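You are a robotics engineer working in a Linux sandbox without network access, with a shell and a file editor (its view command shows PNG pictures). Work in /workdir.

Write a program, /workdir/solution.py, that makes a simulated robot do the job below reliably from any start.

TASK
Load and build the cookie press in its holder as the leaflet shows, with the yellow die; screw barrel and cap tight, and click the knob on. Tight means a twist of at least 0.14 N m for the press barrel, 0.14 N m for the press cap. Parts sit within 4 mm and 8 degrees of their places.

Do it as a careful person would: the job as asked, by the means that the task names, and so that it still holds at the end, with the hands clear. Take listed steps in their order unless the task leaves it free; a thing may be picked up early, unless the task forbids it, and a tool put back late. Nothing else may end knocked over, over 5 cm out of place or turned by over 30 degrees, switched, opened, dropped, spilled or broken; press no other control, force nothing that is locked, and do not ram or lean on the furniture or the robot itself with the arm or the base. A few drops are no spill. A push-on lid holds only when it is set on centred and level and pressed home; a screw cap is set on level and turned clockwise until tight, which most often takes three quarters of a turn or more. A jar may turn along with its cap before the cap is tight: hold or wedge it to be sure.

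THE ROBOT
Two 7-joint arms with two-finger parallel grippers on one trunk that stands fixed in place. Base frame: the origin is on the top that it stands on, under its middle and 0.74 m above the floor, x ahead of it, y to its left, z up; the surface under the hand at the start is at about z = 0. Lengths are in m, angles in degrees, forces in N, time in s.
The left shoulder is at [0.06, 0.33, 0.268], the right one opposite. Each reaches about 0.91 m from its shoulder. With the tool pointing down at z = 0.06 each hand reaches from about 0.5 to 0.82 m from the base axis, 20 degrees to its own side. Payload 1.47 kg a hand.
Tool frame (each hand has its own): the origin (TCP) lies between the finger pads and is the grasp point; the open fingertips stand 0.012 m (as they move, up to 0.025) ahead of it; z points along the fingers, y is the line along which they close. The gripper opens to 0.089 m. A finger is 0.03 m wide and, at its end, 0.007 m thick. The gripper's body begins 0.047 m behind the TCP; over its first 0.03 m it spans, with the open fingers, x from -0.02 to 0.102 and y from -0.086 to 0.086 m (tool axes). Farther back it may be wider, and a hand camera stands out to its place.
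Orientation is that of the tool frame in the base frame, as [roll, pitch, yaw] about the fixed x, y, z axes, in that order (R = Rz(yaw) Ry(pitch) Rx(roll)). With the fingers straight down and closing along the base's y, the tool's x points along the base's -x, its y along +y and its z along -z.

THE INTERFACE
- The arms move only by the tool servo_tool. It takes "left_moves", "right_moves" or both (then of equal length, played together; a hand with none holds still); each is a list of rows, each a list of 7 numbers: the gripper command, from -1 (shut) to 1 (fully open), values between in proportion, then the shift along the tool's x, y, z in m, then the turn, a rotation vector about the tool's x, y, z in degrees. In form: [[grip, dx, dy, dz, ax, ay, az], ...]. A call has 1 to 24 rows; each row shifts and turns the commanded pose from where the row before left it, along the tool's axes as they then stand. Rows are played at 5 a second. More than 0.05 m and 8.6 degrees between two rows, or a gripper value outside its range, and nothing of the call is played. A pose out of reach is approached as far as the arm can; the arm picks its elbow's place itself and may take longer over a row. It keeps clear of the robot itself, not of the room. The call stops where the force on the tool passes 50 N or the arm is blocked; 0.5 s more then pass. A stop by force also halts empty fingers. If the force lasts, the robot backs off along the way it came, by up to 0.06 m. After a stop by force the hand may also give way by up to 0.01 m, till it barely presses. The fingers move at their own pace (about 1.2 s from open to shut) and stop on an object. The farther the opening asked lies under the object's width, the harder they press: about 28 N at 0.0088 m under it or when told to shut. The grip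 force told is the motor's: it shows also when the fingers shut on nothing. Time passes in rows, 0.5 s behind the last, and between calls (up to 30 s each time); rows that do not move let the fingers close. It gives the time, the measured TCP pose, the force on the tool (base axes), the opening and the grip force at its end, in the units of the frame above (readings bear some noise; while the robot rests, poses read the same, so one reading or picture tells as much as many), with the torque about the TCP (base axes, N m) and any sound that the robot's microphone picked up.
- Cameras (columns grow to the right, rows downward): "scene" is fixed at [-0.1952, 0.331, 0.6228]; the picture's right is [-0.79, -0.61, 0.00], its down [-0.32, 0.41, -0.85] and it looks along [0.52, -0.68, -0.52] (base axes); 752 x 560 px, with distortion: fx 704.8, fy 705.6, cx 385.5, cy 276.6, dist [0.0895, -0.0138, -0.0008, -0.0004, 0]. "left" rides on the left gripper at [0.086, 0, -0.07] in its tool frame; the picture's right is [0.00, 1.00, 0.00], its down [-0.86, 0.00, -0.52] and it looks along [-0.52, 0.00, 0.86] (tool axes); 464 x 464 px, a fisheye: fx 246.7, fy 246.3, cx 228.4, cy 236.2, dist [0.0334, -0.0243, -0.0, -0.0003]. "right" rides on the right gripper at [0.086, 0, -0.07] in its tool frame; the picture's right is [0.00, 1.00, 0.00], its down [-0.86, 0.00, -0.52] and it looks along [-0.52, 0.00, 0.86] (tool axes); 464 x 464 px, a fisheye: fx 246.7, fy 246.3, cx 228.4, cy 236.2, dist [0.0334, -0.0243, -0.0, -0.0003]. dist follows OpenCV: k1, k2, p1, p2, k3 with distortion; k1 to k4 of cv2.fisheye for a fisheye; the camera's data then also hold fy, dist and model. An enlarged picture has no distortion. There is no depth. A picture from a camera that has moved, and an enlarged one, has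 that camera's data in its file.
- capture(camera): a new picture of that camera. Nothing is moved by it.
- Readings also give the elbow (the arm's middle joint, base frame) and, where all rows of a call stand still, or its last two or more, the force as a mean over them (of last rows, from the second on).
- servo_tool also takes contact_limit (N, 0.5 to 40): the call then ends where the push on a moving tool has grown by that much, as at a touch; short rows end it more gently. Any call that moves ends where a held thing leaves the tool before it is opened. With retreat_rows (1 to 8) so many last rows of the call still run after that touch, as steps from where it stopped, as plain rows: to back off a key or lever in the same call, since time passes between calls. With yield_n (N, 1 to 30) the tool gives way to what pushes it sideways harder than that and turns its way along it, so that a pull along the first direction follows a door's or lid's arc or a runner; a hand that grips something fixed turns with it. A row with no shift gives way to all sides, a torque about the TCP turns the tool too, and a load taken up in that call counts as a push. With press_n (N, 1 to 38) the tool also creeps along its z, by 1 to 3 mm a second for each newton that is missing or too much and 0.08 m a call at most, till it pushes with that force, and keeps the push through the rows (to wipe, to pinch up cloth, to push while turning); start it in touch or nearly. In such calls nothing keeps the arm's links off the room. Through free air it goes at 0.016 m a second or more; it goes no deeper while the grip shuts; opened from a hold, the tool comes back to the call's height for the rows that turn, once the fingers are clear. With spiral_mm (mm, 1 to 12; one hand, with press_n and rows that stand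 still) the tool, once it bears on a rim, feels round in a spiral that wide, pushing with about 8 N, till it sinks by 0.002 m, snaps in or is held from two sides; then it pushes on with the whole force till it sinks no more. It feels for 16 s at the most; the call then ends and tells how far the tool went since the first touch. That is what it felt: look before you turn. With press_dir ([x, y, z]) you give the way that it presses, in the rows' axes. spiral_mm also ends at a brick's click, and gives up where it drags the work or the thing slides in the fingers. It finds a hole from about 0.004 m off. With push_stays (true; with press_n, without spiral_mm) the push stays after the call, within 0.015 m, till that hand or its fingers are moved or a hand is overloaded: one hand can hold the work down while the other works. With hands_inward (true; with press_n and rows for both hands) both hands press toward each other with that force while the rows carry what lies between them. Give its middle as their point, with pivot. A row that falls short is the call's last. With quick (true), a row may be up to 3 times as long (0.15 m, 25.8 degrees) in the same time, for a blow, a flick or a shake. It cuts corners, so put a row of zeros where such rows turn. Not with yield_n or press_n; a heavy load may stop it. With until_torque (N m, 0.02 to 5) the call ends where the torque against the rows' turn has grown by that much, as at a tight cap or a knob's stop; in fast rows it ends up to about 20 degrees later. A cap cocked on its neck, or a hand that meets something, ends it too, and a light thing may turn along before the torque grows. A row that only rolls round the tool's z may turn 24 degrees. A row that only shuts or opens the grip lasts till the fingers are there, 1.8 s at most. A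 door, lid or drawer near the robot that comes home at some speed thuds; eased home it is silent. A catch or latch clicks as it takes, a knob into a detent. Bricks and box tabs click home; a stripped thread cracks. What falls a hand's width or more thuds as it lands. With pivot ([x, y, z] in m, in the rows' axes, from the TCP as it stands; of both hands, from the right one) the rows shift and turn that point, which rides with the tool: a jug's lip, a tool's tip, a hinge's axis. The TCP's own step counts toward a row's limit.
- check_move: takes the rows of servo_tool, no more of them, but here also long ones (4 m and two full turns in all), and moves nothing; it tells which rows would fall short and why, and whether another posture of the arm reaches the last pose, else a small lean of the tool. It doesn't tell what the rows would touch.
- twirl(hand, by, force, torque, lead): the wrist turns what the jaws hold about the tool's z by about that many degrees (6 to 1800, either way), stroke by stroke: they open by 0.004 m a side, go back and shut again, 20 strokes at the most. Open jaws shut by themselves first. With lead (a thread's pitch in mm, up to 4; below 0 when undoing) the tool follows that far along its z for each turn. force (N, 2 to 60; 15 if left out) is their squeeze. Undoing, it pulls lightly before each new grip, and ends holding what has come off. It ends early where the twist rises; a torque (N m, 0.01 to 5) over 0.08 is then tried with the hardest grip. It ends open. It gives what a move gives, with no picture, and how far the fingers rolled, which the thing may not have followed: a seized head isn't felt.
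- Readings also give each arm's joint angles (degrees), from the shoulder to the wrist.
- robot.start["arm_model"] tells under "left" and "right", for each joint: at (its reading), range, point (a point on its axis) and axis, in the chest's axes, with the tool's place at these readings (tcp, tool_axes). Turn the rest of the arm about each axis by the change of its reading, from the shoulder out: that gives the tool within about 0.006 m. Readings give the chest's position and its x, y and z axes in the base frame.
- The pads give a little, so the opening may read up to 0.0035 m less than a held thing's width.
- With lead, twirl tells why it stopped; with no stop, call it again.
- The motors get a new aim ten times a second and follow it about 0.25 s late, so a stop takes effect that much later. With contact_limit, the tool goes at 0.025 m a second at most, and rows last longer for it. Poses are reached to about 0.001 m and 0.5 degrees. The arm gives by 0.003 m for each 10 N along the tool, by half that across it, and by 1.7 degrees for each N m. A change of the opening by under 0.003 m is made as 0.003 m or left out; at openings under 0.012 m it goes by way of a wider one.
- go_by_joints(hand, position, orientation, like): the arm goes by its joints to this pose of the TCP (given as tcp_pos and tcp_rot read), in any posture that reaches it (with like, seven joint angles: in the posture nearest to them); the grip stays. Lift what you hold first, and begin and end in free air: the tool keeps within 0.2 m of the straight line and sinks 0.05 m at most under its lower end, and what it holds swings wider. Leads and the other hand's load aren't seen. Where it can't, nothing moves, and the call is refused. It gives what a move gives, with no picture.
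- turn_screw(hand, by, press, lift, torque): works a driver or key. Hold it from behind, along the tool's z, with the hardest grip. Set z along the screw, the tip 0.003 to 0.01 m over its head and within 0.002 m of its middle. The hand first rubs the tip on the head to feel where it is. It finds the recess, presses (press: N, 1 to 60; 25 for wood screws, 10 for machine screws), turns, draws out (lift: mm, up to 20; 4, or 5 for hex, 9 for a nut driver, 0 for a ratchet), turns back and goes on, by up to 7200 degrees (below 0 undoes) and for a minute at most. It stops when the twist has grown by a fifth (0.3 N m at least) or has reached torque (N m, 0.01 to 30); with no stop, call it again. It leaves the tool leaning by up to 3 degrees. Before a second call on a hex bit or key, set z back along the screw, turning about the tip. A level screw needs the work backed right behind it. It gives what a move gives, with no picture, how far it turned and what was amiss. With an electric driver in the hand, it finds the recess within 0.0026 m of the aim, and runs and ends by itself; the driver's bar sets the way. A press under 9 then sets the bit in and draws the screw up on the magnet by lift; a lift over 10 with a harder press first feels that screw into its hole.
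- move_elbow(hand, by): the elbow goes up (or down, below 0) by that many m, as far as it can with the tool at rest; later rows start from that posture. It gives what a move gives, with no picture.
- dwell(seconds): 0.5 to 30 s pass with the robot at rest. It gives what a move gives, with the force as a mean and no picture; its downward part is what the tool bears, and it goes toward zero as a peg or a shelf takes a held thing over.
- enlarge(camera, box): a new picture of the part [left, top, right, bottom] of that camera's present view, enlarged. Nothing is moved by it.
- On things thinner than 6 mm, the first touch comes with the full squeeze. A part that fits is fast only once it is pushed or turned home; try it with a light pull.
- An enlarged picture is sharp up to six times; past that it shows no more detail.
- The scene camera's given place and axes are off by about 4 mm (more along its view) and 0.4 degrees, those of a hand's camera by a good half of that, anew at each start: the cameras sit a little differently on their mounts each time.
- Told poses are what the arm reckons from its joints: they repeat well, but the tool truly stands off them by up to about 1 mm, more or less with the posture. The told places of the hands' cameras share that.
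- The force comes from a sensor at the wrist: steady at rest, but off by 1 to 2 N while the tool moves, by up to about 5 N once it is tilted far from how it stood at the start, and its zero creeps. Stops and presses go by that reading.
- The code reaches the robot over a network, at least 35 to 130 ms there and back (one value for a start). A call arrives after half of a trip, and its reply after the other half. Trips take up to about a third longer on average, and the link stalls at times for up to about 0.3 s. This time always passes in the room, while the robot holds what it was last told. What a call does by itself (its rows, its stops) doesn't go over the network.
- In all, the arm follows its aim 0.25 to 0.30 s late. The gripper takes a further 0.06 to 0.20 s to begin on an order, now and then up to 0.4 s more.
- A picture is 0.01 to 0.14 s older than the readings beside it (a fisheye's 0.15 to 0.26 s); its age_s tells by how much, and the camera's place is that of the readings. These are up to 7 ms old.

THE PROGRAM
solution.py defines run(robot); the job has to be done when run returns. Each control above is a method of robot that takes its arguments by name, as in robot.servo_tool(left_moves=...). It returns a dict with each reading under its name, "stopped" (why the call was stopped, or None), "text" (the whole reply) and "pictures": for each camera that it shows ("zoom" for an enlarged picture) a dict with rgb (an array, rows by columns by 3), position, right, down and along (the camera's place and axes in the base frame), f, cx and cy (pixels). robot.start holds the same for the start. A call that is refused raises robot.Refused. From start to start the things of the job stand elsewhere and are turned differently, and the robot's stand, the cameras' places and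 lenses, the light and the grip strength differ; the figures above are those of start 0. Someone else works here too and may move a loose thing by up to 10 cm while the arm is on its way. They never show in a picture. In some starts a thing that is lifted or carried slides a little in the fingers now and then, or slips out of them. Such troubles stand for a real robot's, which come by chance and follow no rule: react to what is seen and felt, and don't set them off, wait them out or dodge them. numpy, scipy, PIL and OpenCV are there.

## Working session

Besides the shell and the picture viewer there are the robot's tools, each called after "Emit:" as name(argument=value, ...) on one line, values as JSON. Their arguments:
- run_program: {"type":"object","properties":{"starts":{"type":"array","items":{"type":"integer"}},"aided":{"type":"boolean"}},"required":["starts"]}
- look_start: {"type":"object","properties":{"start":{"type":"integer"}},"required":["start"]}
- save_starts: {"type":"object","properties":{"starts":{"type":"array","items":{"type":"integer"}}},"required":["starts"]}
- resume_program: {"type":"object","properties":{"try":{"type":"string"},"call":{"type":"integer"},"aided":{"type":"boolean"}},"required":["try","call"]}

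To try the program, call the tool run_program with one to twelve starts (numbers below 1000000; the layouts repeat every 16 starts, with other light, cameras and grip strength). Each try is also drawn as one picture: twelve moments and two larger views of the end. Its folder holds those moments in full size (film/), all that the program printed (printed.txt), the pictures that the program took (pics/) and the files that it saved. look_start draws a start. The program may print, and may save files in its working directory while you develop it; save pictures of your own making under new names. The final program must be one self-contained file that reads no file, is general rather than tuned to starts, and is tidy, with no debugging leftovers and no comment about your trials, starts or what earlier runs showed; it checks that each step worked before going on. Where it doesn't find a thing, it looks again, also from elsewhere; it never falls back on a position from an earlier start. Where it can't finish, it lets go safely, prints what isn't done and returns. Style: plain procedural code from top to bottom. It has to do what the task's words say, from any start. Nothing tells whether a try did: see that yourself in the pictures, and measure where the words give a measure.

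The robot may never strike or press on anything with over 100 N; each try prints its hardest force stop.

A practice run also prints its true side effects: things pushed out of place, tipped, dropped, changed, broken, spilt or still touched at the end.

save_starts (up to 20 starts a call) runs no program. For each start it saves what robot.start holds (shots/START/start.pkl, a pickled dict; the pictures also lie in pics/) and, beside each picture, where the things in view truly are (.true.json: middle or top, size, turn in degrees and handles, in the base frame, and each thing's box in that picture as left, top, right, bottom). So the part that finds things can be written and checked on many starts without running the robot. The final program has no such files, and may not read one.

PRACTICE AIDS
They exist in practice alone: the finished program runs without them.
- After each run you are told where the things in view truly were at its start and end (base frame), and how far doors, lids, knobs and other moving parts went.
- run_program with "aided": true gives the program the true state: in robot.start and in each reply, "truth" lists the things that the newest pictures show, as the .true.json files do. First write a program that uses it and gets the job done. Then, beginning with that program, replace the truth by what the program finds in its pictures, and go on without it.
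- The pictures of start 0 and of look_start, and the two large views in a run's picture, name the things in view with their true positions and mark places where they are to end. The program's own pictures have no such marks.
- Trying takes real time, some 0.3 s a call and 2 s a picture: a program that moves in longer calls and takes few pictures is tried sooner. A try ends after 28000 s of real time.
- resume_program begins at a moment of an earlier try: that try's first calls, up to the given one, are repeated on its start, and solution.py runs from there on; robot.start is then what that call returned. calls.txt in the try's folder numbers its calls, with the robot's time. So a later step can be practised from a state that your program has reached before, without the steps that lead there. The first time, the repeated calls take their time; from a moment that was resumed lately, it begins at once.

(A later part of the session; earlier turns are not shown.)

```bash
cd /workdir; cat src/d_see.py src/e_fit.py
```

```text
# ---------------------------------------------------------------- pictures

def corrected(picture, offset):
    """A picture's camera data with the mounting error (shift, turn; in its own axes) taken out."""
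    axes = np.c_[picture["right"], picture["down"], picture["along"]]
    return dict(picture, eye=picture["position"] + axes @ offset[:3],
                axes=axes @ Rotation.from_rotvec(offset[3:]).as_matrix())


def project(view, points):
    """Pixels (column, row) of points in the base frame."""
    x, y, z = np.moveaxis((points - view["eye"]) @ view["axes"], -1, 0)
    if view.get("model") == "fisheye":
        radius = np.maximum(np.hypot(x, y), 1e-9)
        angle = np.arctan2(radius, z)
        bent = np.minimum(angle, 1.3) ** 2
        scale = angle * (1 + sum(k * bent ** (i + 1) for i, k in enumerate(view["dist"]))) / radius
    else:
        scale = 1 / np.maximum(z, 1e-3)
    return np.stack([view["cx"] + view["f"] * x * scale, view["cy"] + view.get("fy", view["f"]) * y * scale], -1)


def sample(image, pixels):
    pixels = np.clip(pixels, -9, 9999).astype(np.float32)
    return cv2.remap(image, pixels[..., 0], pixels[..., 1], cv2.INTER_LINEAR)


def sight_lines(view):
    """The lines of sight of every fourth pixel, in the base frame."""
    ticks = np.arange(1.5, len(view["rgb"]), 4)
    x, y = np.meshgrid((ticks - view["cx"]) / view["f"], (ticks - view["cy"]) / view["f"])
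    radius = np.hypot(x, y)
    depth = radius / np.tan(radius) if view.get("model") == "fisheye" else np.ones_like(x)
    return unit(np.stack([x, y, depth], -1)) @ view["axes"].T


def unhidden(view, balls):
    """1 where a picture's line of sight passes all the balls, 0 where it doesn't or is black."""
    rays = sight_lines(view)
    away = balls[:, :3] - view["eye"]
    distance = np.linalg.norm(away, axis=1)
    outside = distance > balls[:, 3] + 0.005
    hit = rays @ away[outside].T > np.sqrt(distance[outside] ** 2 - balls[outside, 3] ** 2)
    clear = ~ndimage.binary_dilation(hit.any(2) | (rays @ view["axes"][:, 2] < np.cos(1.04)))
    return cv2.resize(clear.astype(np.float32), view["rgb"].shape[1::-1], interpolation=cv2.INTER_NEAREST)


def hand_view(hand, picture):
    """A hand camera's picture with its true place, and a mask of what the robot and the press leave clear."""
    view = corrected(picture, S["offset"][hand])
    balls = [robot_balls(h, posture(h), opening(h)) + [0, 0, 0, 0.004] for h in HANDS] + [np.array(MAST)]
    return dict(view, hand=hand, clear=unhidden(view, np.concatenate(balls)))


def wide_view(hand):
    return hand_view(hand, call("capture", camera=hand)["pictures"][hand])


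def close_view(hand, point, radius):
    """An enlarged picture of the ball round a point, or None where the camera doesn't see it."""
    p, R = tool_pose(hand)
    view = dict(S["lens"][hand], eye=p + R @ S["lens"][hand]["eye"], axes=R @ S["lens"][hand]["axes"])
    half = radius / np.linalg.norm(point - view["eye"]) * view["f"]
    middle = project(view, point)
    if np.linalg.norm(middle - [view["cx"], view["cy"]]) > 210:
        return None
    box = np.clip(np.r_[middle - half, middle + half], 0, len(view["rgb"])).astype(int).tolist()
    return hand_view(hand, call("enlarge", camera=hand, box=box)["pictures"]["zoom"])


def learn_lens(hand):
    """A hand camera's lens, with its place and axes in the tool frame."""
    p, R = tool_pose(hand)
    view = corrected(S["robot"].start["pictures"][hand], np.zeros(6))
    return dict(view, eye=R.T @ (view["eye"] - p), axes=R.T @ view["axes"])


def warmth(view):
    """Log of red over blue: low on the blue table, in light and in shade, and higher on every part."""
    levels = np.log(cv2.GaussianBlur(view["rgb"].astype(np.float32), (0, 0), 0.8) + 8)
    return levels[..., 0] - levels[..., 2]


# ---------------------------------------------------------------- the holder

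SCREWS = np.array([[x, y, 0.013] for x in (-0.0329, 0.0329) for y in (-0.0438, 0.0438)])


def find_screws(view, holder):
    """Pixels of the holder's screw heads near where they are expected: [(which screw, pixel)]."""
    tone, found = warmth(view), []
    ticks = np.arange(-0.011, 0.011, 0.0002)
    patch = np.stack(np.meshgrid(ticks, ticks, [0.0], indexing="ij"), -1)[:, :, 0]
    away = np.linalg.norm(patch, axis=2)
    head, collar = away < 0.0035, (away > 0.0045) & (away < 0.006)
    template = (collar / collar.sum() - head / head.sum()).astype(np.float32)[20:-20, 20:-20]
    for k, screw in enumerate(SCREWS @ turn(UP, holder[2]).T + [*holder[:2], 0]):
        score = cv2.filter2D(sample(tone, project(view, screw + patch)), -1, template) * (away < 0.007)
        centre = screw + patch[np.unravel_index(np.argmax(score), score.shape)]
        pixels = project(view, centre + patch)
        levels = sample(tone, pixels)
        wood = np.median(levels[collar])
        grey = (levels < wood - 0.5 * (wood - np.percentile(levels[head], 80))) & (away < 0.0055)
        inside = pixels[collar].min() > 0 and pixels[collar].max() < len(tone)
        if inside and score.max() > 0.4 and 0.85 < grey.sum() * 0.0002 ** 2 / (np.pi * 0.004 ** 2) < 1.12:
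            found.append((k, project(view, centre + patch[grey].mean(0))))
    return found


def fit_holder(views, holder, offset=None):
    """The holder's (x, y, yaw) from its screws; with offset, also that mounting error of the camera."""
    seen = [(view, find_screws(view, holder)) for view in views]
    if sum(len(screws) for _, screws in seen) < (2 if offset is None else 8):
        return None

    def misfit(x):
        screws = SCREWS @ turn(UP, x[2]).T + [*x[:2], 0]
        errors = [] if offset is None else [x[3:6] * 60, x[6:] * 30]
        for view, found in seen:
            view = view if offset is None else corrected(view, x[3:])
            errors += [(project(view, screws[k]) - pixel) * np.linalg.norm(screws[k] - view["eye"]) / view["f"] * 1000
                       for k, pixel in found]
        return np.concatenate(errors)

    guess = np.r_[holder, [] if offset is None else offset]
    fit = least_squares(misfit, guess, x_scale=np.r_[0.001, 0.001, 1, np.full(len(guess) - 3, 0.001)],
                        loss="soft_l1", f_scale=0.2)
    debug('holder fit', [len(s) for _, s in seen], np.round(fit.x * np.r_[1000, 1000, 1, np.full(len(guess) - 3, 1000)], 2), 'rms', np.std(fit.fun).round(3))  # DEBUG
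    return fit.x if np.median(np.abs(fit.fun)) < 0.5 else None


# ---------------------------------------------------------------- fitting a part's outline

def solid(profile):
    """Points of a round body, from its (radius, height) profile."""
    around = turn(UP, np.arange(0, 360, 6.0))[:, :, 0]
    return np.concatenate([radius * around + height * UP for radius, height in profile])


def hexagon(apothem, corner, heights):
    """Points of a six-sided prism with cut corners; its flats face along y."""
    half = np.sqrt(corner ** 2 - apothem ** 2)
    return np.array([R @ [side * half, apothem, z] for R in turn(UP, np.arange(0, 360, 60.0))
                     for side in (-1, 1) for z in heights])


# Each part's convex body, standing on the origin.
BODY = {
    "holder": np.array([[x, y, z] for x in (-0.041, 0.041) for y in (-0.051, 0.051) for z in (0, 0.012)]),
    "ring": hexagon(0.027, 0.0301, (0.0005, 0.022)),
    "die": solid([(0.0195, 0), (0.0203, 0.0008), (0.0203, 0.007), (0.0193, 0.008)]),
    "barrel": solid([(0.0215, 0), (0.0222, 0.003), (0.0222, 0.085), (0.0215, 0.088)]),
    "cocoa": solid([(0.0158, 0), (0.0175, 0.002), (0.0175, 0.026), (0.0158, 0.028)]),
    "vanilla": solid([(0.0158, 0), (0.0175, 0.002), (0.0175, 0.026), (0.0158, 0.028)]),
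    "piston": solid([(0.017, 0), (0.0186, 0.0015), (0.0186, 0.008), (0.017, 0.0095)]),
    "cap": solid([(0.026, 0), (0.0272, 0.001), (0.0272, 0.0148), (0.026, 0.016)]),
    "knob": solid([(0.0113, 0), (0.0156, 0.012), (0.0156, 0.021), (0.0148, 0.024)]),
}
ROD = solid([(0.005, 0.0095), (0.005, 0.068), (0.0033, 0.07)])
# The rims (radius, height) of the holes that can be seen through.
BORE = {"ring": [(0.0165, 0.003), (0.0225, 0.022)], "barrel": [(0.0195, 0), (0.0195, 0.088)]}
# The circles (radius, height) on the end faces that tell a part's top from its bottom.
FACES = {"ring": [(0.016, 0), (0.0248, 0.022)], "cap": [(0.0228, 0), (0.0055, 0.016)], "knob": [(0.006, 0), (0.0148, 0.024)]}
LYING_TILT = {"piston": 102.7}


def convex_outline(view, points, count):
    """Points spread along a convex body's outline in a picture, with their pixels and outward normals."""
    pixels = project(view, points)
    ring = cv2.convexHull(pixels.astype(np.float32), returnPoints=False)[:, 0]
    ring = np.r_[ring, ring[0]]
    edges = np.diff(pixels[ring], axis=0)
    length = np.r_[0, np.cumsum(np.linalg.norm(edges, axis=1))]
    at = (np.arange(count) + 0.5) / count * length[-1]
    k = np.searchsorted(length, at) - 1
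    depth = (points[ring] - view["eye"]) @ view["axes"][:, 2]
    share = (at - length[k]) / (length[k + 1] - length[k])
    share = (share * depth[k] / (share * depth[k] + (1 - share) * depth[k + 1]))[:, None]
    spots = points[ring[k]] * (1 - share) + points[ring[k + 1]] * share
    return spots, project(view, spots), unit(edges[k])[:, ::-1] * [1, -1]


def outline(view, bodies):
    """The outline of a thing that is made of convex bodies: points, pixels and outward normals."""
    spots, pixels, normals = (np.concatenate(column) for column in zip(*(convex_outline(view, body, 120 // len(bodies)) for body in bodies)))
    return spots, pixels, normals


def edge_tensor(view):
    """The products (xx, xy, yy) of a picture's colour gradients; hue counts more than shading."""
    levels = cv2.GaussianBlur(np.log(view["rgb"].astype(np.float32) + 12), (0, 0), 1.6)
    levels = levels - 0.55 * levels.mean(2, keepdims=True)
    down, right = np.gradient(levels, axis=(0, 1))
    tensor = np.stack([np.sum(a * b, 2) for a, b in ((right, right), (right, down), (down, down))], -1)
    return tensor / np.median(tensor[..., 0] + tensor[..., 2])


def edge_strength(view, pixels, normals):
    """How strong the edges are that run across the normals at these pixels, in units of the grain."""
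    if "edges" not in view:
        view["edges"] = edge_tensor(view)
    xx, xy, yy = np.moveaxis(sample(view["edges"], pixels), -1, 0)
    across = np.maximum(xx * normals[..., 0] ** 2 + 2 * xy * normals[..., 0] * normals[..., 1] + yy * normals[..., 1] ** 2, 0)
    return np.maximum(np.sqrt(across) - 1.5 * np.sqrt(np.maximum(xx + yy - across, 0)), 0)


def fit_outline(view, bodies, pose, shifts, turns=(), reach=0.008):
    """Shifts and turns a thing along the given directions until its outline lies on edges of the picture.

    A coarse search over all places within reach comes first. Returns the pose and the share of the
    outline in view that meets an edge.
    """
    p, R = pose
    middle = (bodies[0].min(0) + bodies[0].max(0)) / 2
    count = len(shifts) + len(turns)
    support = 0.0
    for span, searching in ((reach, True), (0.003, True), (0.001, False), (0.0007, False)):
        spots, pixels, normals = outline(view, [body @ R.T + p for body in bodies])
        centre = p + R @ middle
        scale = np.linalg.norm(project(view, centre + 0.001 * view["axes"][:, 0]) - project(view, centre)) / 0.001
        seen = sample(view["clear"], pixels[None])[0] > 0.9
        if seen.sum() < 20:
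            return pose, 0.0
        spots, pixels, normals = spots[seen], pixels[seen], normals[seen]
        motions = [np.broadcast_to(d, spots.shape) for d in shifts] + [np.cross(a, spots - centre) / 0.03 for a in turns]
        flow = np.stack([project(view, spots + 1e-4 * m) - pixels for m in motions]) / 1e-4
        if searching:
            tries = np.stack(np.meshgrid(*[np.linspace(-span, span, 21)] * count), -1).reshape(-1, count)
            strength = edge_strength(view, pixels + np.tensordot(tries, flow, 1), normals)
            change = tries[np.argmax(np.mean(strength / (strength + 3), 1) - 4 * np.linalg.norm(tries, axis=1))]
        else:
            steps = np.arange(-int(span * scale) - 1, int(span * scale) + 1.1, 0.25)
            strength = edge_strength(view, pixels[:, None] + normals[:, None] * steps[:, None], normals[:, None])
            best = np.argmax(strength, axis=1)
            miss, peak = steps[best] / scale, strength.max(1) * (best > 0) * (best < len(steps) - 1)
            J = np.sum(flow * normals, 2).T / scale
            change = np.zeros(count)
            for width in (0.001, 0.0005, 0.0004, 0.0003):
                weight = peak / (peak + 3) / (1 + ((miss - J @ change) / width) ** 2) ** 2
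                change = np.linalg.solve((J.T * weight) @ J + 0.1 * np.eye(count), (J.T * weight) @ miss)
            support = np.mean((np.abs(miss - J @ change) < max(0.0005, 1 / scale)) & (peak > 2.5))
        spin = sum((c / 0.03 * np.asarray(a) for c, a in zip(change[len(shifts):], turns)), np.zeros(3))
        R = Rotation.from_rotvec(spin).as_matrix() @ R
        p = centre + change[:len(shifts)] @ np.array(shifts) - R @ middle
    return (p, R), support
```

```bash
cd /workdir; cat src/f_find.py
```

```text
# ---------------------------------------------------------------- finding things by colour and shape

COLOUR = {"holder": "wood", "ring": "red", "die": "yellow", "barrel": "grey", "cocoa": "brown",
          "vanilla": "cream", "piston": "light", "cap": "red", "knob": "dark"}
# Each colour's range of vividness and of hue.
HUES = {"red": (0.22, 9, -13, 14), "brown": (0.13, 0.52, 15, 52), "cream": (0.13, 0.55, 60, 100), "yellow": (0.4, 9, 70, 100)}
CELL = 0.002
# The table as a map: a row for each x, a column for each y.
GRID = np.stack(np.meshgrid(np.arange(-0.08, 0.7, CELL), np.arange(-0.75, 0.5, CELL), [0.005], indexing="ij"), -1)[:, :, 0]


def log_colour(view):
    return np.log(cv2.GaussianBlur(view["rgb"].astype(np.float32), (0, 0), 0.7) + 8)


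def table_colour(views):
    """The commonest colour on the table in front of the robot, as one camera shows it."""
    ahead = GRID[100:240:4, 170:420:4]
    levels = [sample(log_colour(view), project(view, ahead))[sample(view["clear"], project(view, ahead)) > 0.5]
              for view in views]
    return np.median(np.concatenate(levels), axis=0)


def mark_colours(view):
    """Adds a mask for each colour; hues are taken against the blue table, which evens out casts."""
    levels = log_colour(view) - S["table"][view["hand"]]
    redder, yellower = levels[..., 0] - levels[..., 1], levels[..., 1] - levels[..., 2]
    bright = levels.mean(2)
    vivid = np.hypot(redder - 0.18, yellower - 0.14)
    hue = np.degrees(np.arctan2(yellower - 0.14, redder - 0.18))
    table = (np.hypot(redder, yellower) < 0.12) & (bright > -0.8)
    grey = (vivid < 0.115) & ~table
    masks = {"table": table, "grey": grey, "light": grey * np.clip((bright + 0.75) / 0.45, 0, 1),
             "dark": (grey | ((vivid < 0.25) & (bright < -0.8))) * np.clip((0.05 - bright) / 0.3, 0, 1),
             "wood": (vivid > 0.13) & (hue > 19) & (hue < 66)}
    view.update({colour: mask.astype(np.float32) for colour, mask in masks.items()})
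    for colour, (least, most, first, last) in HUES.items():
        mask = ndimage.binary_opening((vivid > least) & (vivid < most) & (hue > first) & (hue < last)).astype(np.float32)
        view[colour] = np.maximum(mask, 0.5 * cv2.dilate(mask, np.ones((3, 3))) * ~table)
    return view


def votes(views, colour):
    """For each cell of the map, the share of the views of it that show a colour; NaN where none sees it."""
    hits, looks = 0.0, 0.0
    for view in views:
        if "cells" not in view:
            view["cells"] = project(view, GRID).astype(np.float32)
        clear = sample(view["clear"], view["cells"])
        hits, looks = hits + clear * sample(view[colour], view["cells"]), looks + clear
    return np.where(looks > 0.5, hits / np.maximum(looks, 0.5), np.nan)


def find_room(views):
    """Finds the wall on the right and the two leaflets, by where the blue table ends."""
    table = votes(views, "table")
    blue = ndimage.binary_opening(table > 0.5, iterations=4)
    first = [np.argmax(row) for row in blue[115:265] if row.any()]
    walls = [np.array([[0, 1, 0, GRID[0, int(np.median(first)), 1]]])]
    edge = np.nan_to_num(ndimage.shift(table, (3, 0), order=0) - ndimage.shift(table, (-3, 0), order=0))
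    edge = ndimage.uniform_filter1d(edge, 4, axis=0) - 0.3 * np.isfinite(table)
    rows, columns = np.meshgrid(np.arange(200, 350), np.arange(edge.shape[1]), indexing="ij")
    yaws, width = np.arange(-12.0, 13), int(LEAFLET_WIDTH / CELL)
    slants = rows - np.tan(np.radians(yaws))[:, None, None] * (columns - 300)
    scores = np.array([ndimage.uniform_filter1d(ndimage.map_coordinates(edge, [slant, columns], order=1),
                                                width, axis=1, mode="constant") for slant in slants])
    best = scores.max(axis=(0, 1))
    pairs = np.triu(best[:, None] + best + 1, width + 10)
    leaflets = []
    for j in np.unravel_index(np.argmax(pairs), pairs.shape):
        k, i = np.unravel_index(np.argmax(scores[..., j]), scores.shape[:2])
        middle = np.array([GRID[0, 0, 0] + slants[k, i, j] * CELL, GRID[0, j, 1], 0])
        if best[j] > 0.1:
            leaflets.append(wedge(middle, turn(UP, yaws[k])[:, 0], LEAFLET_WIDTH + 0.01))
            walls.append(np.array([[-1, 0, 0, -middle[0] - 0.19]]))
    S["walls"], S["leaflets"] = walls, leaflets
    cells = GRID.reshape(-1, 1, 3)
    free = gap_to_room(cells, np.zeros(1)) > 0.004
    for planes in leaflets:
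        free &= (cells[:, 0] @ planes[:, :3].T - planes[:, 3] - [0, 0, 0.08, 0.08, 0]).max(1) > 0
    for foot, radius in [(S["arm"][hand]["foot"], 0.068) for hand in HANDS] + [(np.zeros(3), 0.058)]:
        free &= np.linalg.norm(cells[:, 0] - foot, axis=1) > radius
    S["worktop"] = free.reshape(table.shape) & (GRID[..., 0] > -0.04)


def keep_to_worktop(view):
    """Masks the part of a picture that has anything but the worktop behind it."""
    rays = sight_lines(view)
    ground = view["eye"] - rays * view["eye"][2] / np.minimum(rays[..., 2:], -0.01)
    cells = ((ground - GRID[0, 0]) / CELL)[..., 1::-1]
    behind = sample(S["worktop"].astype(np.float32), cells)
    lines = np.linspace(ground, view["eye"], 12, axis=2).reshape(-1, 12, 3)
    behind *= gap_to_room(lines, np.zeros(12)).reshape(behind.shape) > 0.004
    view["clear"] = view["clear"] * (cv2.resize(behind, view["rgb"].shape[1::-1]) > 0.9)
    return view


def resting_attitudes(name):
    """The ways a thing can lie on the table, as its axes; the upright ones come first."""
    turns = {"holder": np.arange(-90.0, 90, 6), "ring": np.arange(0.0, 60, 12)}.get(name, np.zeros(1))
    attitudes = list(turn(UP, turns))
    if name in ("ring", "cap", "knob"):
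        attitudes += list(turn(UP, turns) @ turn([1, 0, 0], 180.0))
    if name not in ("holder", "die"):
        around = np.arange(0.0, 360 if name in ("ring", "cap", "knob", "piston") else 180, 15)
        attitudes += list(turn(UP, around) @ turn([1, 0, 0], LYING_TILT.get(name, 90.0)))
    return attitudes


def pieces(name):
    return [BODY[name], ROD] if name == "piston" else [BODY[name]]


def on_table(name, middle, R):
    """The pose of a thing with these axes that lies on the table with its middle over a place."""
    points = np.concatenate(pieces(name))
    centre = R @ (points.min(0) + points.max(0)) / 2
    return np.r_[middle[:2] - centre[:2], -(points @ R[2]).min()], R


def middle_of(name, pose):
    points = np.concatenate(pieces(name))
    return pose[0] + pose[1] @ (points.min(0) + points.max(0)) / 2


def turned_over(name, pose):
    """A thing in the same place, end for end."""
    return pose[0] + pose[1][:, 2] * BODY[name][:, 2].max(), pose[1] * [1, -1, -1]


def overlap(view, name, pose):
    """How well a thing's silhouette covers its colour in a view, and the shift that would centre it."""
    p, R = pose
    hulls = [project(view, points @ R.T + p) for points in pieces(name)]
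    low, high = hulls[0].min(0), hulls[0].max(0)
    pad = int(0.2 * (high - low).min()) + 2
    corner = np.floor(low).astype(int) - pad
    size = np.ceil(high).astype(int) + pad - corner
    if np.any(size > 900) or np.any(high < 0) or np.any(low > len(view["rgb"])):
        return None

    def filled(pixels):
        polygon = cv2.convexHull(np.round((pixels - corner) * 8).astype(np.int32))
        return cv2.fillConvexPoly(np.zeros(size[::-1], np.uint8), polygon, 255, cv2.LINE_AA, 3) / 255.0

    def cut(image):
        return cv2.warpAffine(image, np.c_[np.eye(2), -corner], tuple(size.tolist()), flags=cv2.INTER_NEAREST)

    shape, clear = filled(hulls[0]), cut(view["clear"])
    if np.sum(shape * clear) < 0.6 * shape.sum():
        return None
    colour = cut(view[COLOUR[name]]) * clear * cv2.dilate(shape, np.ones((2 * pad - 1, 2 * pad - 1)))
    if name in BORE:
        shape = shape - np.min([filled(project(view, solid([rim]) @ R.T + p)) for rim in BORE[name]], axis=0)
    shape = np.maximum(shape, 0) * clear
    if colour.sum() < 0.1 * shape.sum():
        return 0.0, np.zeros(2)
    miss = np.subtract(ndimage.center_of_mass(colour), ndimage.center_of_mass(shape))[::-1]
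    middle = middle_of(name, pose)
    slope = (project(view, middle + 0.001 * np.eye(3)[:2]) - project(view, middle)).T / 0.001
    score, shift = np.minimum(shape, colour).sum() / np.maximum(shape, colour).sum(), np.linalg.solve(slope, miss)
    if name == "die":
        star, face = (sample(view["rgb"], project(view, middle + np.r_[shift, 0] + solid([(radius, 0.004)]))[None]).mean()
                      for radius in (0.004, 0.016))
        score *= np.clip(3.5 * (1 - star / face), 0.5, 1)
    return score, shift


def match(views, name, pose):
    """Slides a thing over the table onto its colour; returns the overlap and the pose."""
    score = 0.0
    for _ in range(4):
        found = [result for result in (overlap(view, name, pose) for view in views) if result]
        weights = np.array([result[0] for result in found]) ** 2
        if weights.sum() < 0.01:
            return 0.0, pose
        score = np.mean([result[0] for result in found]) * min(1, (len(found) + 1) / len(views))
        pose = pose[0] + np.r_[weights @ [result[1] for result in found] / weights.sum(), 0], pose[1]
    return score, pose


def is_there(views, name, pose):
    """Whether a thing is still in this pose, or at least not seen to be gone."""
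    found = [result for result in (overlap(view, name, pose) for view in views) if result]
    good = [shift for score, shift in found if score > 0.4]
    return not found or (len(good) >= len(found) / 2 and np.linalg.norm(np.median(good, axis=0)) < 0.006)


def candidates(name, views):
    """For each patch of a thing's colour on the map, the pose that explains it best: [(overlap, pose)]."""
    patches = ndimage.binary_fill_holes(ndimage.binary_closing(votes(views, COLOUR[name]) > 0.4, iterations=2))
    labels, count = ndimage.label(ndimage.binary_opening(patches, iterations=1))
    size = np.ptp(BODY[name], axis=0)
    standing = 0.0 if name == "barrel" else 0.12
    found = []
    for label in range(1, count + 1):
        cells = GRID[labels == label]
        if not 0.25 * size[0] * size.min() < len(cells) * CELL ** 2 < 5 * size[0] * size.max():
            continue
        middle = cells.mean(0)
        steep = sorted((view for view in views if sample(view["clear"], project(view, middle[None, None]))[0, 0] > 0.5),
                       key=lambda view: np.linalg.norm(view["eye"] - middle))
        tries = [match(steep[:2], name, on_table(name, middle, R)) for R in resting_attitudes(name)]
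        tries.sort(key=lambda t: t[0] + standing * (t[1][1][2, 2] > 0.9), reverse=True)
        tries = [match(steep[:5], name, pose) for _, pose in tries[:2]]
        found.append(max(tries, key=lambda t: t[0] + standing * (t[1][1][2, 2] > 0.9)))
    return found


def find_things(names, views):
    """The poses of those named things that the views show; no two of them claim the same patch."""
    ranked = []
    for name in names:
        for score, pose in candidates(name, views):
            foreign = gap_to_posts(middle_of(name, pose)[None, None], np.zeros(1), S["foreign"])[0] < 0
            ranked.append((score - 0.2 * foreign, name, pose))
    ranked.sort(key=lambda t: -t[0])
    poses = {}
    for score, name, pose in ranked:
        taken = any(np.linalg.norm((middle_of(n, poses[n]) - middle_of(name, pose))[:2]) < 0.028 for n in poses)
        if score > 0.45 and name not in poses and not taken:
            poses[name] = pose
    S['ranked'] = ranked  # DEBUG
    return poses
```

```bash
cd /workdir; cat src/g_plan.py
```

```text
# ---------------------------------------------------------------- what stands on the table

# The parts in the leaflet's order. For each: its width in the jaws, the opening to ask for, the stretch of
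# its axis that the pads may cover, and how high up on it the fingertips are when it is taken for fitting.
GRIP = {"ring": (0.054, 0.0, (0.003, 0.021), 0.0115), "die": (0.0408, 0.0, (0.001, 0.007), 0.003),
        "barrel": (0.0452, 0.0, (0.034, 0.054), 0.055), "cocoa": (0.034, 0.032, (0.003, 0.025), 0.017),
        "vanilla": (0.034, 0.032, (0.003, 0.025), 0.017), "piston": (0.010, 0.0, (0.035, 0.06), 0.05),
        "cap": (0.054, 0.0, (0.002, 0.015), 0.002), "knob": (0.0315, 0.0, (0.010, 0.020), 0.005)}
# The height of each part's underside in the finished press.
SEAT = {"ring": 0.012, "die": 0.016, "barrel": 0.025, "cocoa": 0.024, "vanilla": 0.052, "piston": 0.080,
        "cap": 0.103, "knob": 0.141}
HOVER = 0.105
JAW_PLAY = 0.016
DRAG = 0.04


def part_balls(name, pose):
    """A part as balls along its axis."""
    balls = []
    for points in pieces(name):
        radius, low, high = np.linalg.norm(points[:, :2], axis=1).max(), points[:, 2].min(), points[:, 2].max()
        count = int((high - low) / 0.02) + 1
        step = (high - low) / count
        balls += [(*(pose[0] + pose[1][:, 2] * z), np.hypot(radius, step / 2)) for z in low + step * (np.arange(count) + 0.5)]
    return np.array(balls)


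def part_posts(name, pose):
    """A part as upright cylinders (x, y, radius, height)."""
    if abs(pose[1][2, 2]) > 0.9:
        return [(*pose[0][:2], np.linalg.norm(points[:, :2], axis=1).max(), (points @ pose[1][2]).max() + pose[0][2])
                for points in pieces(name)]
    return [(x, y, radius, z + radius) for x, y, z, radius in part_balls(name, pose)]


def seated(name, hand="right"):
    """A part's pose in the finished press, as a hand reckons it."""
    x, y, yaw = S["holder"][hand]
    return np.array([x, y, SEAT[name]]), turn(UP, yaw + 30)


def press_posts():
    """The holder and what has been built in it."""
    x, y, yaw = S["holder"]["right"]
    plate = [(*([x, y] + turn(UP, yaw)[:2, :2] @ [a, b]), 0.03, 0.014) for a in (-0.02, 0.02) for b in (-0.03, 0.03)]
    return plate + [(x, y, 0.04, 0.021)] + [post for name in S["built"] for post in part_posts(name, seated(name))]


def loose_posts(without=None):
    return S["clutter"] + [post for name, pose in S["things"].items() if name != without for post in part_posts(name, pose)]


def all_posts(without=None):
    return (press_posts() if S["holder"] else []) + loose_posts(without)


def find_clutter(views):
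    """Covers with posts whatever else stands on the worktop."""
    known = gap_to_posts(GRID.reshape(-1, 1, 3), np.zeros(1), all_posts()).reshape(GRID.shape[:2]) < 0.012
    other = ndimage.binary_opening((votes(views, "table") + votes(views, "dark") < 0.4) & ~known, iterations=2)
    depth = ndimage.distance_transform_edt(ndimage.binary_fill_holes(other)) * CELL
    posts = []
    while depth.max() > 0.005:
        cell = np.unravel_index(np.argmax(depth), depth.shape)
        posts.append((*GRID[cell][:2], depth[cell] + 0.003, 0.032))
        depth[np.linalg.norm(GRID - GRID[cell], axis=2) < depth[cell] + 0.005] = 0
    return posts


# ---------------------------------------------------------------- planning

def resting_arm(hand):
    """The other arm as it will stand while this hand works."""
    return S["helper"] if S["helper"] is not None else berth(OTHER[hand], PARKED[OTHER[hand]])


def ways_down(hand, p, R, width, posts, rises=(0, 0.05, HOVER), swivels=SWIVELS):
    """The ways to tool poses from straight above, best first: [(merit, index of the pose, posture on top)]."""
    p = np.broadcast_to(p, (len(R), 3))
    index, q = postures(hand, p + rises[0] * UP, R, swivels)
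    room = np.full(len(q), 0.012)
    for rise in rises:
        if not len(q):
            return []
        q, sound = inverse(hand, p[index] + rise * UP, R[index], q)
        balls = hand_balls(FULL_OPENING if rise == HOVER else width)
        room = np.minimum(room, clearance(hand, q, balls, posts, resting_arm(hand)))
        sound &= room > 0
        index, q, room = index[sound], q[sound], room[sound]
    merit = room - 4e-5 * np.abs(q[:, 2]) - 4e-6 * np.abs(q - posture(hand)).sum(1)
    shunned = np.reshape(S["shunned"][hand], (-1, 7))
    return [(merit[k], index[k], q[k]) for k in np.argsort(-merit) if np.all(np.abs(shunned - q[k]).max(1) > 12)]


def heading(vector):
    return np.degrees(np.arctan2(vector[1], vector[0]))


def is_upright(pose):
    return pose[1][2, 2] > 0.9


def grasp_yaws(name, pose):
    """The tool's yaws at which the jaws close squarely on a part."""
    if abs(pose[1][2, 2]) < 0.9:
        return heading(pose[1][:, 2]) + np.array([0.0, 180.0])
    return heading(pose[1][:, 0]) + np.arange(0.0, 360, 60 if name == "ring" else 15)


def grasp_point(name, pose, R, tilt, lowest):
    """How deep the pads can cover a part, and the TCP's place for it. The fingertips keep above the height
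    lowest, also when the part is set down again after a tilt about the jaws' line."""
    width, _, stretch, _ = GRIP[name]
    tip, middle = tip_reach(width), np.mean(stretch)
    axis = (np.linspace(*stretch, 7)[:, None] - middle) * (R.T @ pose[1][:, 2])
    shifts = np.stack(np.meshgrid(np.arange(-0.012, 0.0125, 0.002), [0.0], np.arange(-0.03, -0.005, 0.0005)), -1).reshape(-1, 3)
    on_pad = axis - shifts[:, None]
    depth = np.minimum(0.015 - np.abs(on_pad[..., 0]), tip - on_pad[..., 2])
    cover = np.clip(depth, 0, 0.005).mean(1) - 0.01 * np.linalg.norm(shifts - [0, 0, 0.01 - tip], axis=1)
    for swing in (np.eye(3), turn(-R[:, 1], tilt)):
        origin, axes = on_table(name, pose[0], swing @ pose[1])
        up = (swing @ R)[2]
        cover[origin[2] + middle * axes[2, 2] + shifts @ up + tip * up[2] - 0.015 * abs(up[0]) < lowest] = -1
    return cover.max(), pose[0] + middle * pose[1][:, 2] + R @ shifts[np.argmax(cover)]


def plan_grasps(name, pose, grasps, hands, jaw_play=JAW_PLAY):
    """The ways to take a part by grasps (merit, p, R, tilt to come), best first."""
    plans = []
    width = GRIP[name][0] + jaw_play
    for hand in hands if grasps else ():
        merits, p, R, tilts = (np.array(column) for column in zip(*grasps))
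        for merit, k, q in ways_down(hand, p, R, width, all_posts(without=name)):
            plans.append({"merit": merit + merits[k] + 0.003 * (hand == S["active"]), "hand": hand, "q": q,
                          "width": width, "tilt": tilts[k], "hold": (R[k].T @ (pose[0] - p[k]), R[k].T @ pose[1])})
    return sorted(plans, key=lambda plan: -plan["merit"])


def plan_fitting_grasps(name, pose, hands):
    """The ways to take an upright part from straight above, as it is held for fitting."""
    p = pose[0] + (GRIP[name][3] + tip_reach(GRIP[name][0])) * UP
    grasps = [(0.0, p, tool_axes(yaw), 0.0) for yaw in grasp_yaws(name, pose)]
    return plan_grasps(name, pose, grasps, hands) if is_upright(pose) else []


def plan_moving_grasps(name, pose, righting, lowest, jaw_play):
    """The ways to take a part so as to set it down elsewhere; when righting, a quarter turn nearer to upright."""
    grasps = []
    for yaw in grasp_yaws(name, pose):
        slant = np.degrees(np.arctan2(pose[1][:, 2] @ turn(UP, yaw)[:, 0], pose[1][2, 2]))
        either_way = name in ("cocoa", "vanilla") or abs(slant) > 135
        for tilt in (0.0,) if not righting else (90.0, -90.0) if either_way else (-slant,):
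            for lean in np.arange(-60.0, 61, 7.5 if righting else 15):
                R = tool_axes(yaw, lean)
                cover, p = grasp_point(name, pose, R, tilt, lowest)
                if abs(lean + tilt) <= 61 and cover > 0.0007:
                    grasps.append((2 * cover - 2e-4 * max(abs(lean), abs(lean + tilt)), p, R, tilt))
    return plan_grasps(name, pose, grasps, HANDS, jaw_play)


def free_spots(name):
    """Places with room round them, well away from the walls and the arms' feet, best first."""
    cells = GRID[::5, ::5][S["worktop"][::5, ::5]]
    points = cells[:, None]
    room = np.minimum(gap_to_posts(points, np.zeros(1), all_posts(without=name)), gap_to_room(points, np.zeros(1)) - 0.04)
    for foot in [S["arm"][hand]["foot"] for hand in HANDS] + [np.zeros(3)]:
        room = np.minimum(room, np.linalg.norm(cells - foot, axis=1) - 0.13)
    away = np.linalg.norm(cells[:, :2] - S["holder"]["right"][:2], axis=1)
    merit = np.where((room > 0.04) & (cells[:, 0] > 0.12), np.minimum(room, 0.07) - 0.05 * away, -1)
    spots = []
    while merit.max() > -1 and len(spots) < 14:
        spots.append(cells[np.argmax(merit)])
        merit[np.linalg.norm(cells - spots[-1], axis=1) < 0.045] = -1
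    return spots


def settled(name, R):
    """The attitude in which a part that was set down with these axes comes to rest."""
    if abs(R[2, 2]) < 0.9:
        return turn(UP, heading(R[:, 2]) + 90) @ turn([1, 0, 0], LYING_TILT.get(name, 90.0))
    upright = R[2, 2] > 0 or name in ("cocoa", "vanilla")
    return turn(UP, heading(R[:, 0])) @ turn([1, 0, 0], 0.0 if upright else 180.0)


def ways_to_set_down(hand, name, hold, lean, suits):
    """Yields ways to set a held part on a free spot with the tool at this lean: upright in a pose that
    suits, or else so that it can be righted from there."""
    R = np.array([tool_axes(yaw, lean) for yaw in np.arange(0.0, 360, 20)])
    for spot in free_spots(name):
        p = np.array([on_table(name, spot, axes @ hold[1])[0] for axes in R]) - R @ hold[0]
        ways = {k: q for _, k, q in reversed(ways_down(hand, p, R, GRIP[name][0] + JAW_PLAY, all_posts(without=name)))}
        for k in sorted(ways, key=lambda k: np.abs(ways[k] - posture(hand)) @ [1, 1, 1, 1, 1, 1, 0.4]):
            pose = on_table(name, spot, settled(name, R[k] @ hold[1]))
            if suits(pose) if is_upright(pose) else plan_moving_grasps(name, pose, True, 0.002, JAW_PLAY + 0.004):
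                yield {"q": ways[k], "p": p[k], "R": R[k], "pose": pose}
                break
            if is_upright(pose):
                break


def feet():
    return [(*foot[:2], 0.07, 0.3) for foot in [S["arm"][hand]["foot"] for hand in HANDS] + [np.zeros(3)]]


def plan_drag(name):
    """A way to draw a part toward open table with the shut fingertips on its top: (hand, posture, p, R, shift)."""
    pose, posts = S["things"][name], all_posts(without=name)
    balls, body = part_balls(name, pose), BODY[name] @ pose[1].T + pose[0]
    shifts = DRAG * turn(UP, np.arange(0.0, 360, 15))[:, :, 0]
    room = sum(np.minimum(gap_to_posts(moved, balls[:, 3], posts + feet()), gap_to_room(moved, balls[:, 3])).clip(-1, 0.04)
               for moved in (balls[:, :3] + share * shifts[:, None] for share in (0.5, 1, 1.5)))
    shift = shifts[np.argmax(room - 0.1 * np.linalg.norm(body.mean(0) + shifts - seated(name)[0], axis=1))]
    leans = np.repeat([0.0, -20, 20, -40], 24)
    R = np.array([tool_axes(15.0 * k, lean) for k, lean in enumerate(leans)])
    tips = tip_reach(0.0) * R[:, :, 2] + 0.015 * np.sign(leans)[:, None] * R[:, :, 0]
    p = np.r_[body.mean(0)[:2], body[:, 2].max()] - tips
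    plans = [(merit - 2e-4 * abs(leans[k]), hand, q, p[k], R[k], shift)
             for hand in HANDS for merit, k, q in ways_down(hand, p, R, 0.0, posts, (0, 0.04, 0.08))]
    return max(plans, key=lambda plan: plan[0])[1:] if plans else None


def lean_of(R):
    return np.degrees(np.arctan2(-R[2, 0], -R[2, 2]))


def plan_staging(name, suits):
    """A grasp and a set-down that bring a part nearer to standing upright in a pose that suits.

    Where there is no room to right it, it is only moved, at need with the jaws barely open and not so far down.
    """
    pose = S["things"][name]
    manners = [(True, 0.002, JAW_PLAY), (False, 0.002, JAW_PLAY), (False, 0.002, 0.007), (False, 0.017, 0.007)]
    for manner in manners[1:] if is_upright(pose) else manners:
        tried = set()
        for plan in plan_moving_grasps(name, pose, *manner):
            lean = lean_of(pose[1] @ plan["hold"][1].T) + plan["tilt"]
            if (plan["hand"], round(lean)) not in tried:
                tried.add((plan["hand"], round(lean)))
                if any(ways_to_set_down(plan["hand"], name, plan["hold"], lean, suits)):
                    return dict(plan, lean=lean)
    return None
```

```bash
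cd /workdir; cat src/h_hold.py
```

```text
# ---------------------------------------------------------------- looking round

# Where each hand takes its pictures of the table from, and at which yaws.
LOOKOUTS = {"right": ((0.30, -0.28, 0.32), (150, 90, 0, -90)), "left": ((0.27, -0.02, 0.32), (-170, -90, 0, 90))}


def go(hand, q):
    """Takes an arm, with what it holds, to a posture."""
    balls = hand_balls(opening(hand))
    if S["held"] and hand == S["active"]:
        balls = np.r_[balls, part_balls(*S["held"])]
    return travel(hand, q, balls, all_posts())


def park(hand):
    return np.abs(posture(hand) - PARKED[hand]).max() < 10 or go(hand, PARKED[hand])


def engage(hand):
    """Makes this hand the one that works, with the other out of its way."""
    S["active"] = hand
    return S["helper"] is not None or park(OTHER[hand])


def visit(hand, p, R, swivels=SWIVELS):
    """Takes the open hand to the best of some poses."""
    ways = ways_down(hand, p, R, FULL_OPENING, all_posts(), rises=(0,), swivels=swivels)
    return bool(ways) and go(hand, ways[0][2])


def picture_table(stray):
    """Pictures of the table by both hands, from places up to stray away from the usual ones."""
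    views = []
    for hand in (S["active"], OTHER[S["active"]]):
        place, yaws = LOOKOUTS[hand]
        if engage(hand):
            set_grip(hand, FULL_OPENING)
            for yaw in yaws:
                p = place + stray * S["random"].uniform(-1, 1, 3) * [1, 1, 0]
                if any(visit(hand, p, tool_axes(yaw + aside)[None]) for aside in (0.0, -25.0, 25.0)):
                    views.append(wide_view(hand))
    return views


def read_table(views):
    """Notes where the loose parts and the other things stand. Parts that are still in their places are left out of the search."""
    press = np.concatenate([np.zeros((0, 4))] + [part_balls(name, seated(name)) for name in S["built"]])
    for view in views:
        keep_to_worktop(mark_colours(view))
        view["clear"] *= unhidden(view, press)
    S["things"] = {name: pose for name, pose in S["things"].items() if is_there(views, name, pose)}
    for view in views:
        for name, (p, R) in S["things"].items():
            for body in pieces(name):
                cv2.fillConvexPoly(view["clear"], cv2.convexHull(project(view, body @ R.T + p).round().astype(np.int32)), 0)
    S["things"].update(find_things([name for name in GRIP if name not in S["built"] + list(S["things"])], views))
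    S["clutter"] = []
    S["clutter"] = find_clutter(views)
    debug('things', ' '.join('%s %.0f %.0f %.0f;' % (n, *(middle_of(n, p)[:2] * 1000), p[1][2, 2]) for n, p in S['things'].items()))  # DEBUG


def locate(name):
    """Makes sure that a part's place is known, looking again from other places if it isn't."""
    for stray in (0.0, 0.05, 0.08):
        if name not in S["things"]:
            print("Looking for the", name)
            read_table(picture_table(stray))
    return name in S["things"]


def calibrate(hand, holder):
    """Measures the holder's place and the camera's mounting error together, from four sides."""
    p = np.r_[holder[:2], 0.125]
    R = np.array([tool_axes(yaw) for yaw in np.arange(0.0, 360, 15)])
    choices = {swivel: ways_down(hand, p, R, FULL_OPENING, all_posts(), (-0.07, 0.12, 0), [swivel]) for swivel in SWIVELS}
    swivel = max(SWIVELS, key=lambda s: len(choices[s]) - abs(s) / 10)
    ways = sorted((q for _, _, q in choices[swivel]), key=lambda q: q[6])
    if not (ways and engage(hand)):
        return False
    views = []
    for k in np.linspace(0, len(ways) - 1, 8).astype(int)[1::2]:
        if go(hand, ways[k]):
            views.append(close_view(hand, p * [1, 1, 0.1], 0.08))
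    fit = np.r_[holder, S["offset"][hand]]
    for _ in range(2):
        fit = fit_holder([corrected(view, fit[3:]) for view in views if view], fit[:3], fit[3:])
        if fit is None:
            return False
    S["holder"][hand], S["offset"][hand], S["swivel"][hand] = fit[:3], fit[3:], swivel
    return True


def survey(stray):
    """Finds the room, the holder and the parts, and calibrates both hands."""
    S["headroom"] = 0.27
    views = picture_table(stray)
    if {view["hand"] for view in views} != set(HANDS):
        return False
    S["table"] = {hand: table_colour([view for view in views if view["hand"] == hand]) for hand in HANDS}
    find_room([mark_colours(view) for view in views])
    S["things"] = find_things(list(BODY), [keep_to_worktop(view) for view in views])
    if "holder" not in S["things"]:
        return False
    p, R = S["things"].pop("holder")
    S["holder"] = dict.fromkeys(HANDS, np.r_[p[:2], heading(R[:, 0])])
    S["worktop"] &= np.any(np.abs((GRID - p) @ R[:, :2]) > [0.043, 0.053], axis=2)
    S["headroom"] = 0.095
    if not all(calibrate(hand, S["holder"][hand]) for hand in (S["active"], OTHER[S["active"]])):
        return False
    views = [corrected(view, S["offset"][view["hand"]]) for view in views]
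    S["things"] = {}
    read_table([{key: value for key, value in view.items() if key != "cells"} for view in views])
    if len(S["things"]) == len(GRIP):
        S["foreign"] = S["clutter"]
    return True


# ---------------------------------------------------------------- taking and setting down

def look_closely(hand, name, pose, margin):
    return close_view(hand, middle_of(name, pose), np.linalg.norm(np.ptp(BODY[name], axis=0)) / 2 + margin)


def features(view, name, pose):
    """A part's convex pieces, and the circle on the end face that is turned toward the camera."""
    facing = unit(view["eye"] - middle_of(name, pose)) @ pose[1][:, 2]
    face = [solid([FACES[name][int(facing > 0)]])] if name in FACES and abs(facing) > 0.35 else []
    return pieces(name) + face


def exact_pose(view, name, score, pose):
    """Fits a part's outline from a rough pose with this overlap; returns the support and the pose."""
    if score < 0.25:
        return 0.0, pose
    turns = [UP] if name == "ring" or abs(pose[1][2, 2]) < 0.9 else []
    pose, support = fit_outline(view, features(view, name, pose), pose, np.eye(3)[:2], turns)
    debug('inspect', name, 'score %.2f support %.2f' % (score, support), np.round(middle_of(name, pose) * 1000, 1), 'up %.1f' % pose[1][2, 2])  # DEBUG
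    return support, pose


def recognise(view, name, expected):
    """The pose that explains a close picture of a part best, with its support; the expected attitude is favoured."""
    support, pose = exact_pose(view, name, *match([view], name, expected))
    fits = [(support + 0.05, pose)]
    if support < 0.8:
        tries = [match([view], name, on_table(name, middle_of(name, expected), R)) for R in resting_attitudes(name)]
        tries.sort(key=lambda t: -t[0])
        for up, count in ((1, 2), (-1, 2), (0, 4)):
            fits += [exact_pose(view, name, *t) for t in [t for t in tries if round(t[1][1][2, 2]) == up][:count]]
    return max(fits, key=lambda fit: fit[0])


def inspect(hand, name, expected):
    """A part's exact pose on the table, from a close look at where it should be; None if it isn't there."""
    view = look_closely(hand, name, expected, 0.04 if name == "piston" else 0.02)
    if view is None:
        return None
    support, pose = recognise(keep_to_worktop(mark_colours(view)), name, expected)
    draw(view, name, pose, 'inspect')  # DEBUG
    if name == "barrel" and pose[1][:, 2] @ expected[1][:, 2] < 0:
        pose = turned_over(name, pose)
    return pose if support > 0.45 else None


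def holds(hand, name):
    """Whether the jaws are shut on something as wide as this part. The light grip on dough may take some readings to show."""
    for _ in range(8):
        if not -0.006 < opening(hand) - GRIP[name][0] < 0.008:
            break
        if S["now"][hand + "_finger_force"] > 0.35:
            return True
        call("dwell", seconds=0.5)
    return False


def tool_for(pose, hold):
    """The tool's pose that gives a part, held in this way, this pose."""
    R = pose[1] @ hold[1].T
    return pose[0] - R @ hold[0], R


def held_pose(hand):
    p, R = tool_pose(hand)
    return p + R @ S["held"][1][0], R @ S["held"][1][1]


def rise(hand, height, pace=0.025):
    """Lifts the tool; it goes on where it was stopped only because something slipped."""
    p, R = tool_pose(hand)
    if move(hand, p + height * UP, R, pace=pace):
        move(hand, p + height * UP, R, pace=pace, contact_limit=10)


def let_go(hand, width, height=HOVER):
    S["held"] = None
    set_grip(hand, width)
    rise(hand, height)


def still_holds(hand):
    """Whether the part is still in the jaws; if it isn't, they open and it counts as lost."""
    if S["held"] and not holds(hand, S["held"][0]):
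        print("The", S["held"][0], "has slipped out")
        S["held"] = None
        S["grip"][hand] = 0.0
    return S["held"] is not None


def pick(name, plan):
    """Takes a part off the table. If that fails, the part's place is corrected or forgotten."""
    hand = plan["hand"]
    debug('pick', name, hand, 'lean %.0f' % lean_of(S["things"][name][1] @ plan["hold"][1].T), np.round(plan["q"]))  # DEBUG
    if not (engage(hand) and go(hand, plan["q"])):
        return False
    set_grip(hand, FULL_OPENING)
    expected = S["things"].pop(name)
    pose = inspect(hand, name, expected)
    if pose is None:
        S["failed"].append(middle_of(name, expected))
        return False
    if name != "ring" and abs(pose[1][2, 2]) > 0.9 and pose[1][:, 2] @ expected[1][:, 2] > 0.9:
        pose = pose[0], expected[1]
    swing = Rotation.from_matrix(pose[1] @ expected[1].T).magnitude()
    if np.linalg.norm(middle_of(name, pose) - middle_of(name, expected)) > 0.008 or swing > 0.2:
        S["things"][name] = pose
        return False
    p, R = tool_for(pose, plan["hold"])
    set_grip(hand, plan["width"])
    align(hand, p + HOVER * UP, R)
    if not move(hand, p, R, pace=0.005, contact_limit=4) and align(hand, p, R):
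        set_grip(hand, GRIP[name][1])
        state(hand, 'gripped')  # DEBUG
        if holds(hand, name):
            S["held"] = name, plan["hold"]
            rise(hand, HOVER)
            return still_holds(hand)
        set_grip(hand, plan["width"])
    else:
        S["shunned"][hand].append(plan["q"])
    state(hand, 'missed')  # DEBUG
    print("Missed the", name)
    S["failed"].append(middle_of(name, pose))
    rise(hand, p[2] + HOVER - tool_pose(hand)[0][2])
    return False


def anywhere(pose):
    return True


def set_down(hand, lean, suits=anywhere):
    """Sets the held part on a free spot, with the tool at this lean; tells whether the hand is free."""
    name, hold = S["held"]
    plan = next((plan for plan in ways_to_set_down(hand, name, hold, lean, suits) if go(hand, plan["q"])), None)
    if plan and still_holds(hand):
        check_hold(hand)  # DEBUG
        move(hand, plan["p"] + 0.025 * UP, plan["R"])
        move(hand, plan["p"] - 0.008 * UP, plan["R"], pace=0.002, contact_limit=2)
        state(hand, 'set down %.1f' % ((tool_pose(hand)[0] - plan["p"])[2] * 1000))  # DEBUG
        if still_holds(hand):
            S["things"][name] = plan["pose"]
        let_go(hand, GRIP[name][0] + JAW_PLAY)
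    return not still_holds(hand)


def drag(name):
    """Draws a part that can't be taken where it lies a little way into the open; its place is then forgotten."""
    plan = plan_drag(name)
    if plan:
        print("Drawing the", name, "into the open")
        hand, q, p, R, shift = plan
        set_grip(hand, 0.0)
        if engage(hand) and go(hand, q):
            move(hand, p - 0.01 * UP, R, pace=0.004, contact_limit=2)
            state(hand, 'drag from %s %.1f' % (np.round(shift, 3), (tool_pose(hand)[0] - p)[2] * 1000))  # DEBUG
            play(hand, [np.r_[R.T @ shift / 10, 0, 0, 0]] * 10, press_n=3, press_dir=(-R[2]).tolist())
            state(hand, 'dragged %.1f' % ((tool_pose(hand)[0] - p)[2] * 1000))  # DEBUG
            rise(hand, 0.08)
    S["things"].pop(name)


def stage(name, suits):
    """Moves a part toward a pose that suits; where it is boxed in, a close neighbour is moved or the part is dragged."""
    balls = part_balls(name, S["things"][name])
    gaps = {part: gap_to_posts(balls[None, :, :3], balls[:, 3], part_posts(part, pose))[0] for part, pose in S["things"].items()}
    for part in sorted((part for part in gaps if gaps[part] < 0.025), key=lambda part: (part != name, gaps[part])):
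        wanted = suits if part == name else anywhere
        plan = plan_staging(part, wanted)
        if plan:
            if pick(part, plan) and not set_down(plan["hand"], plan["lean"], wanted):
                set_down(plan["hand"], plan["lean"] - plan["tilt"])
            return
    drag(name)


def make_ready(name, suits):
    """Brings a part to stand in a pose that suits."""
    for _ in range(8):
        if S["held"] or not locate(name):
            return False
        failed = np.linalg.norm(np.reshape(S["failed"], (-1, 3)) - middle_of(name, S["things"][name]), axis=1) < 0.015
        if failed.sum() >= 2:
            S["failed"] = []
            drag(name)
        elif suits(S["things"][name]):
            return True
        else:
            stage(name, suits)
    return False
```

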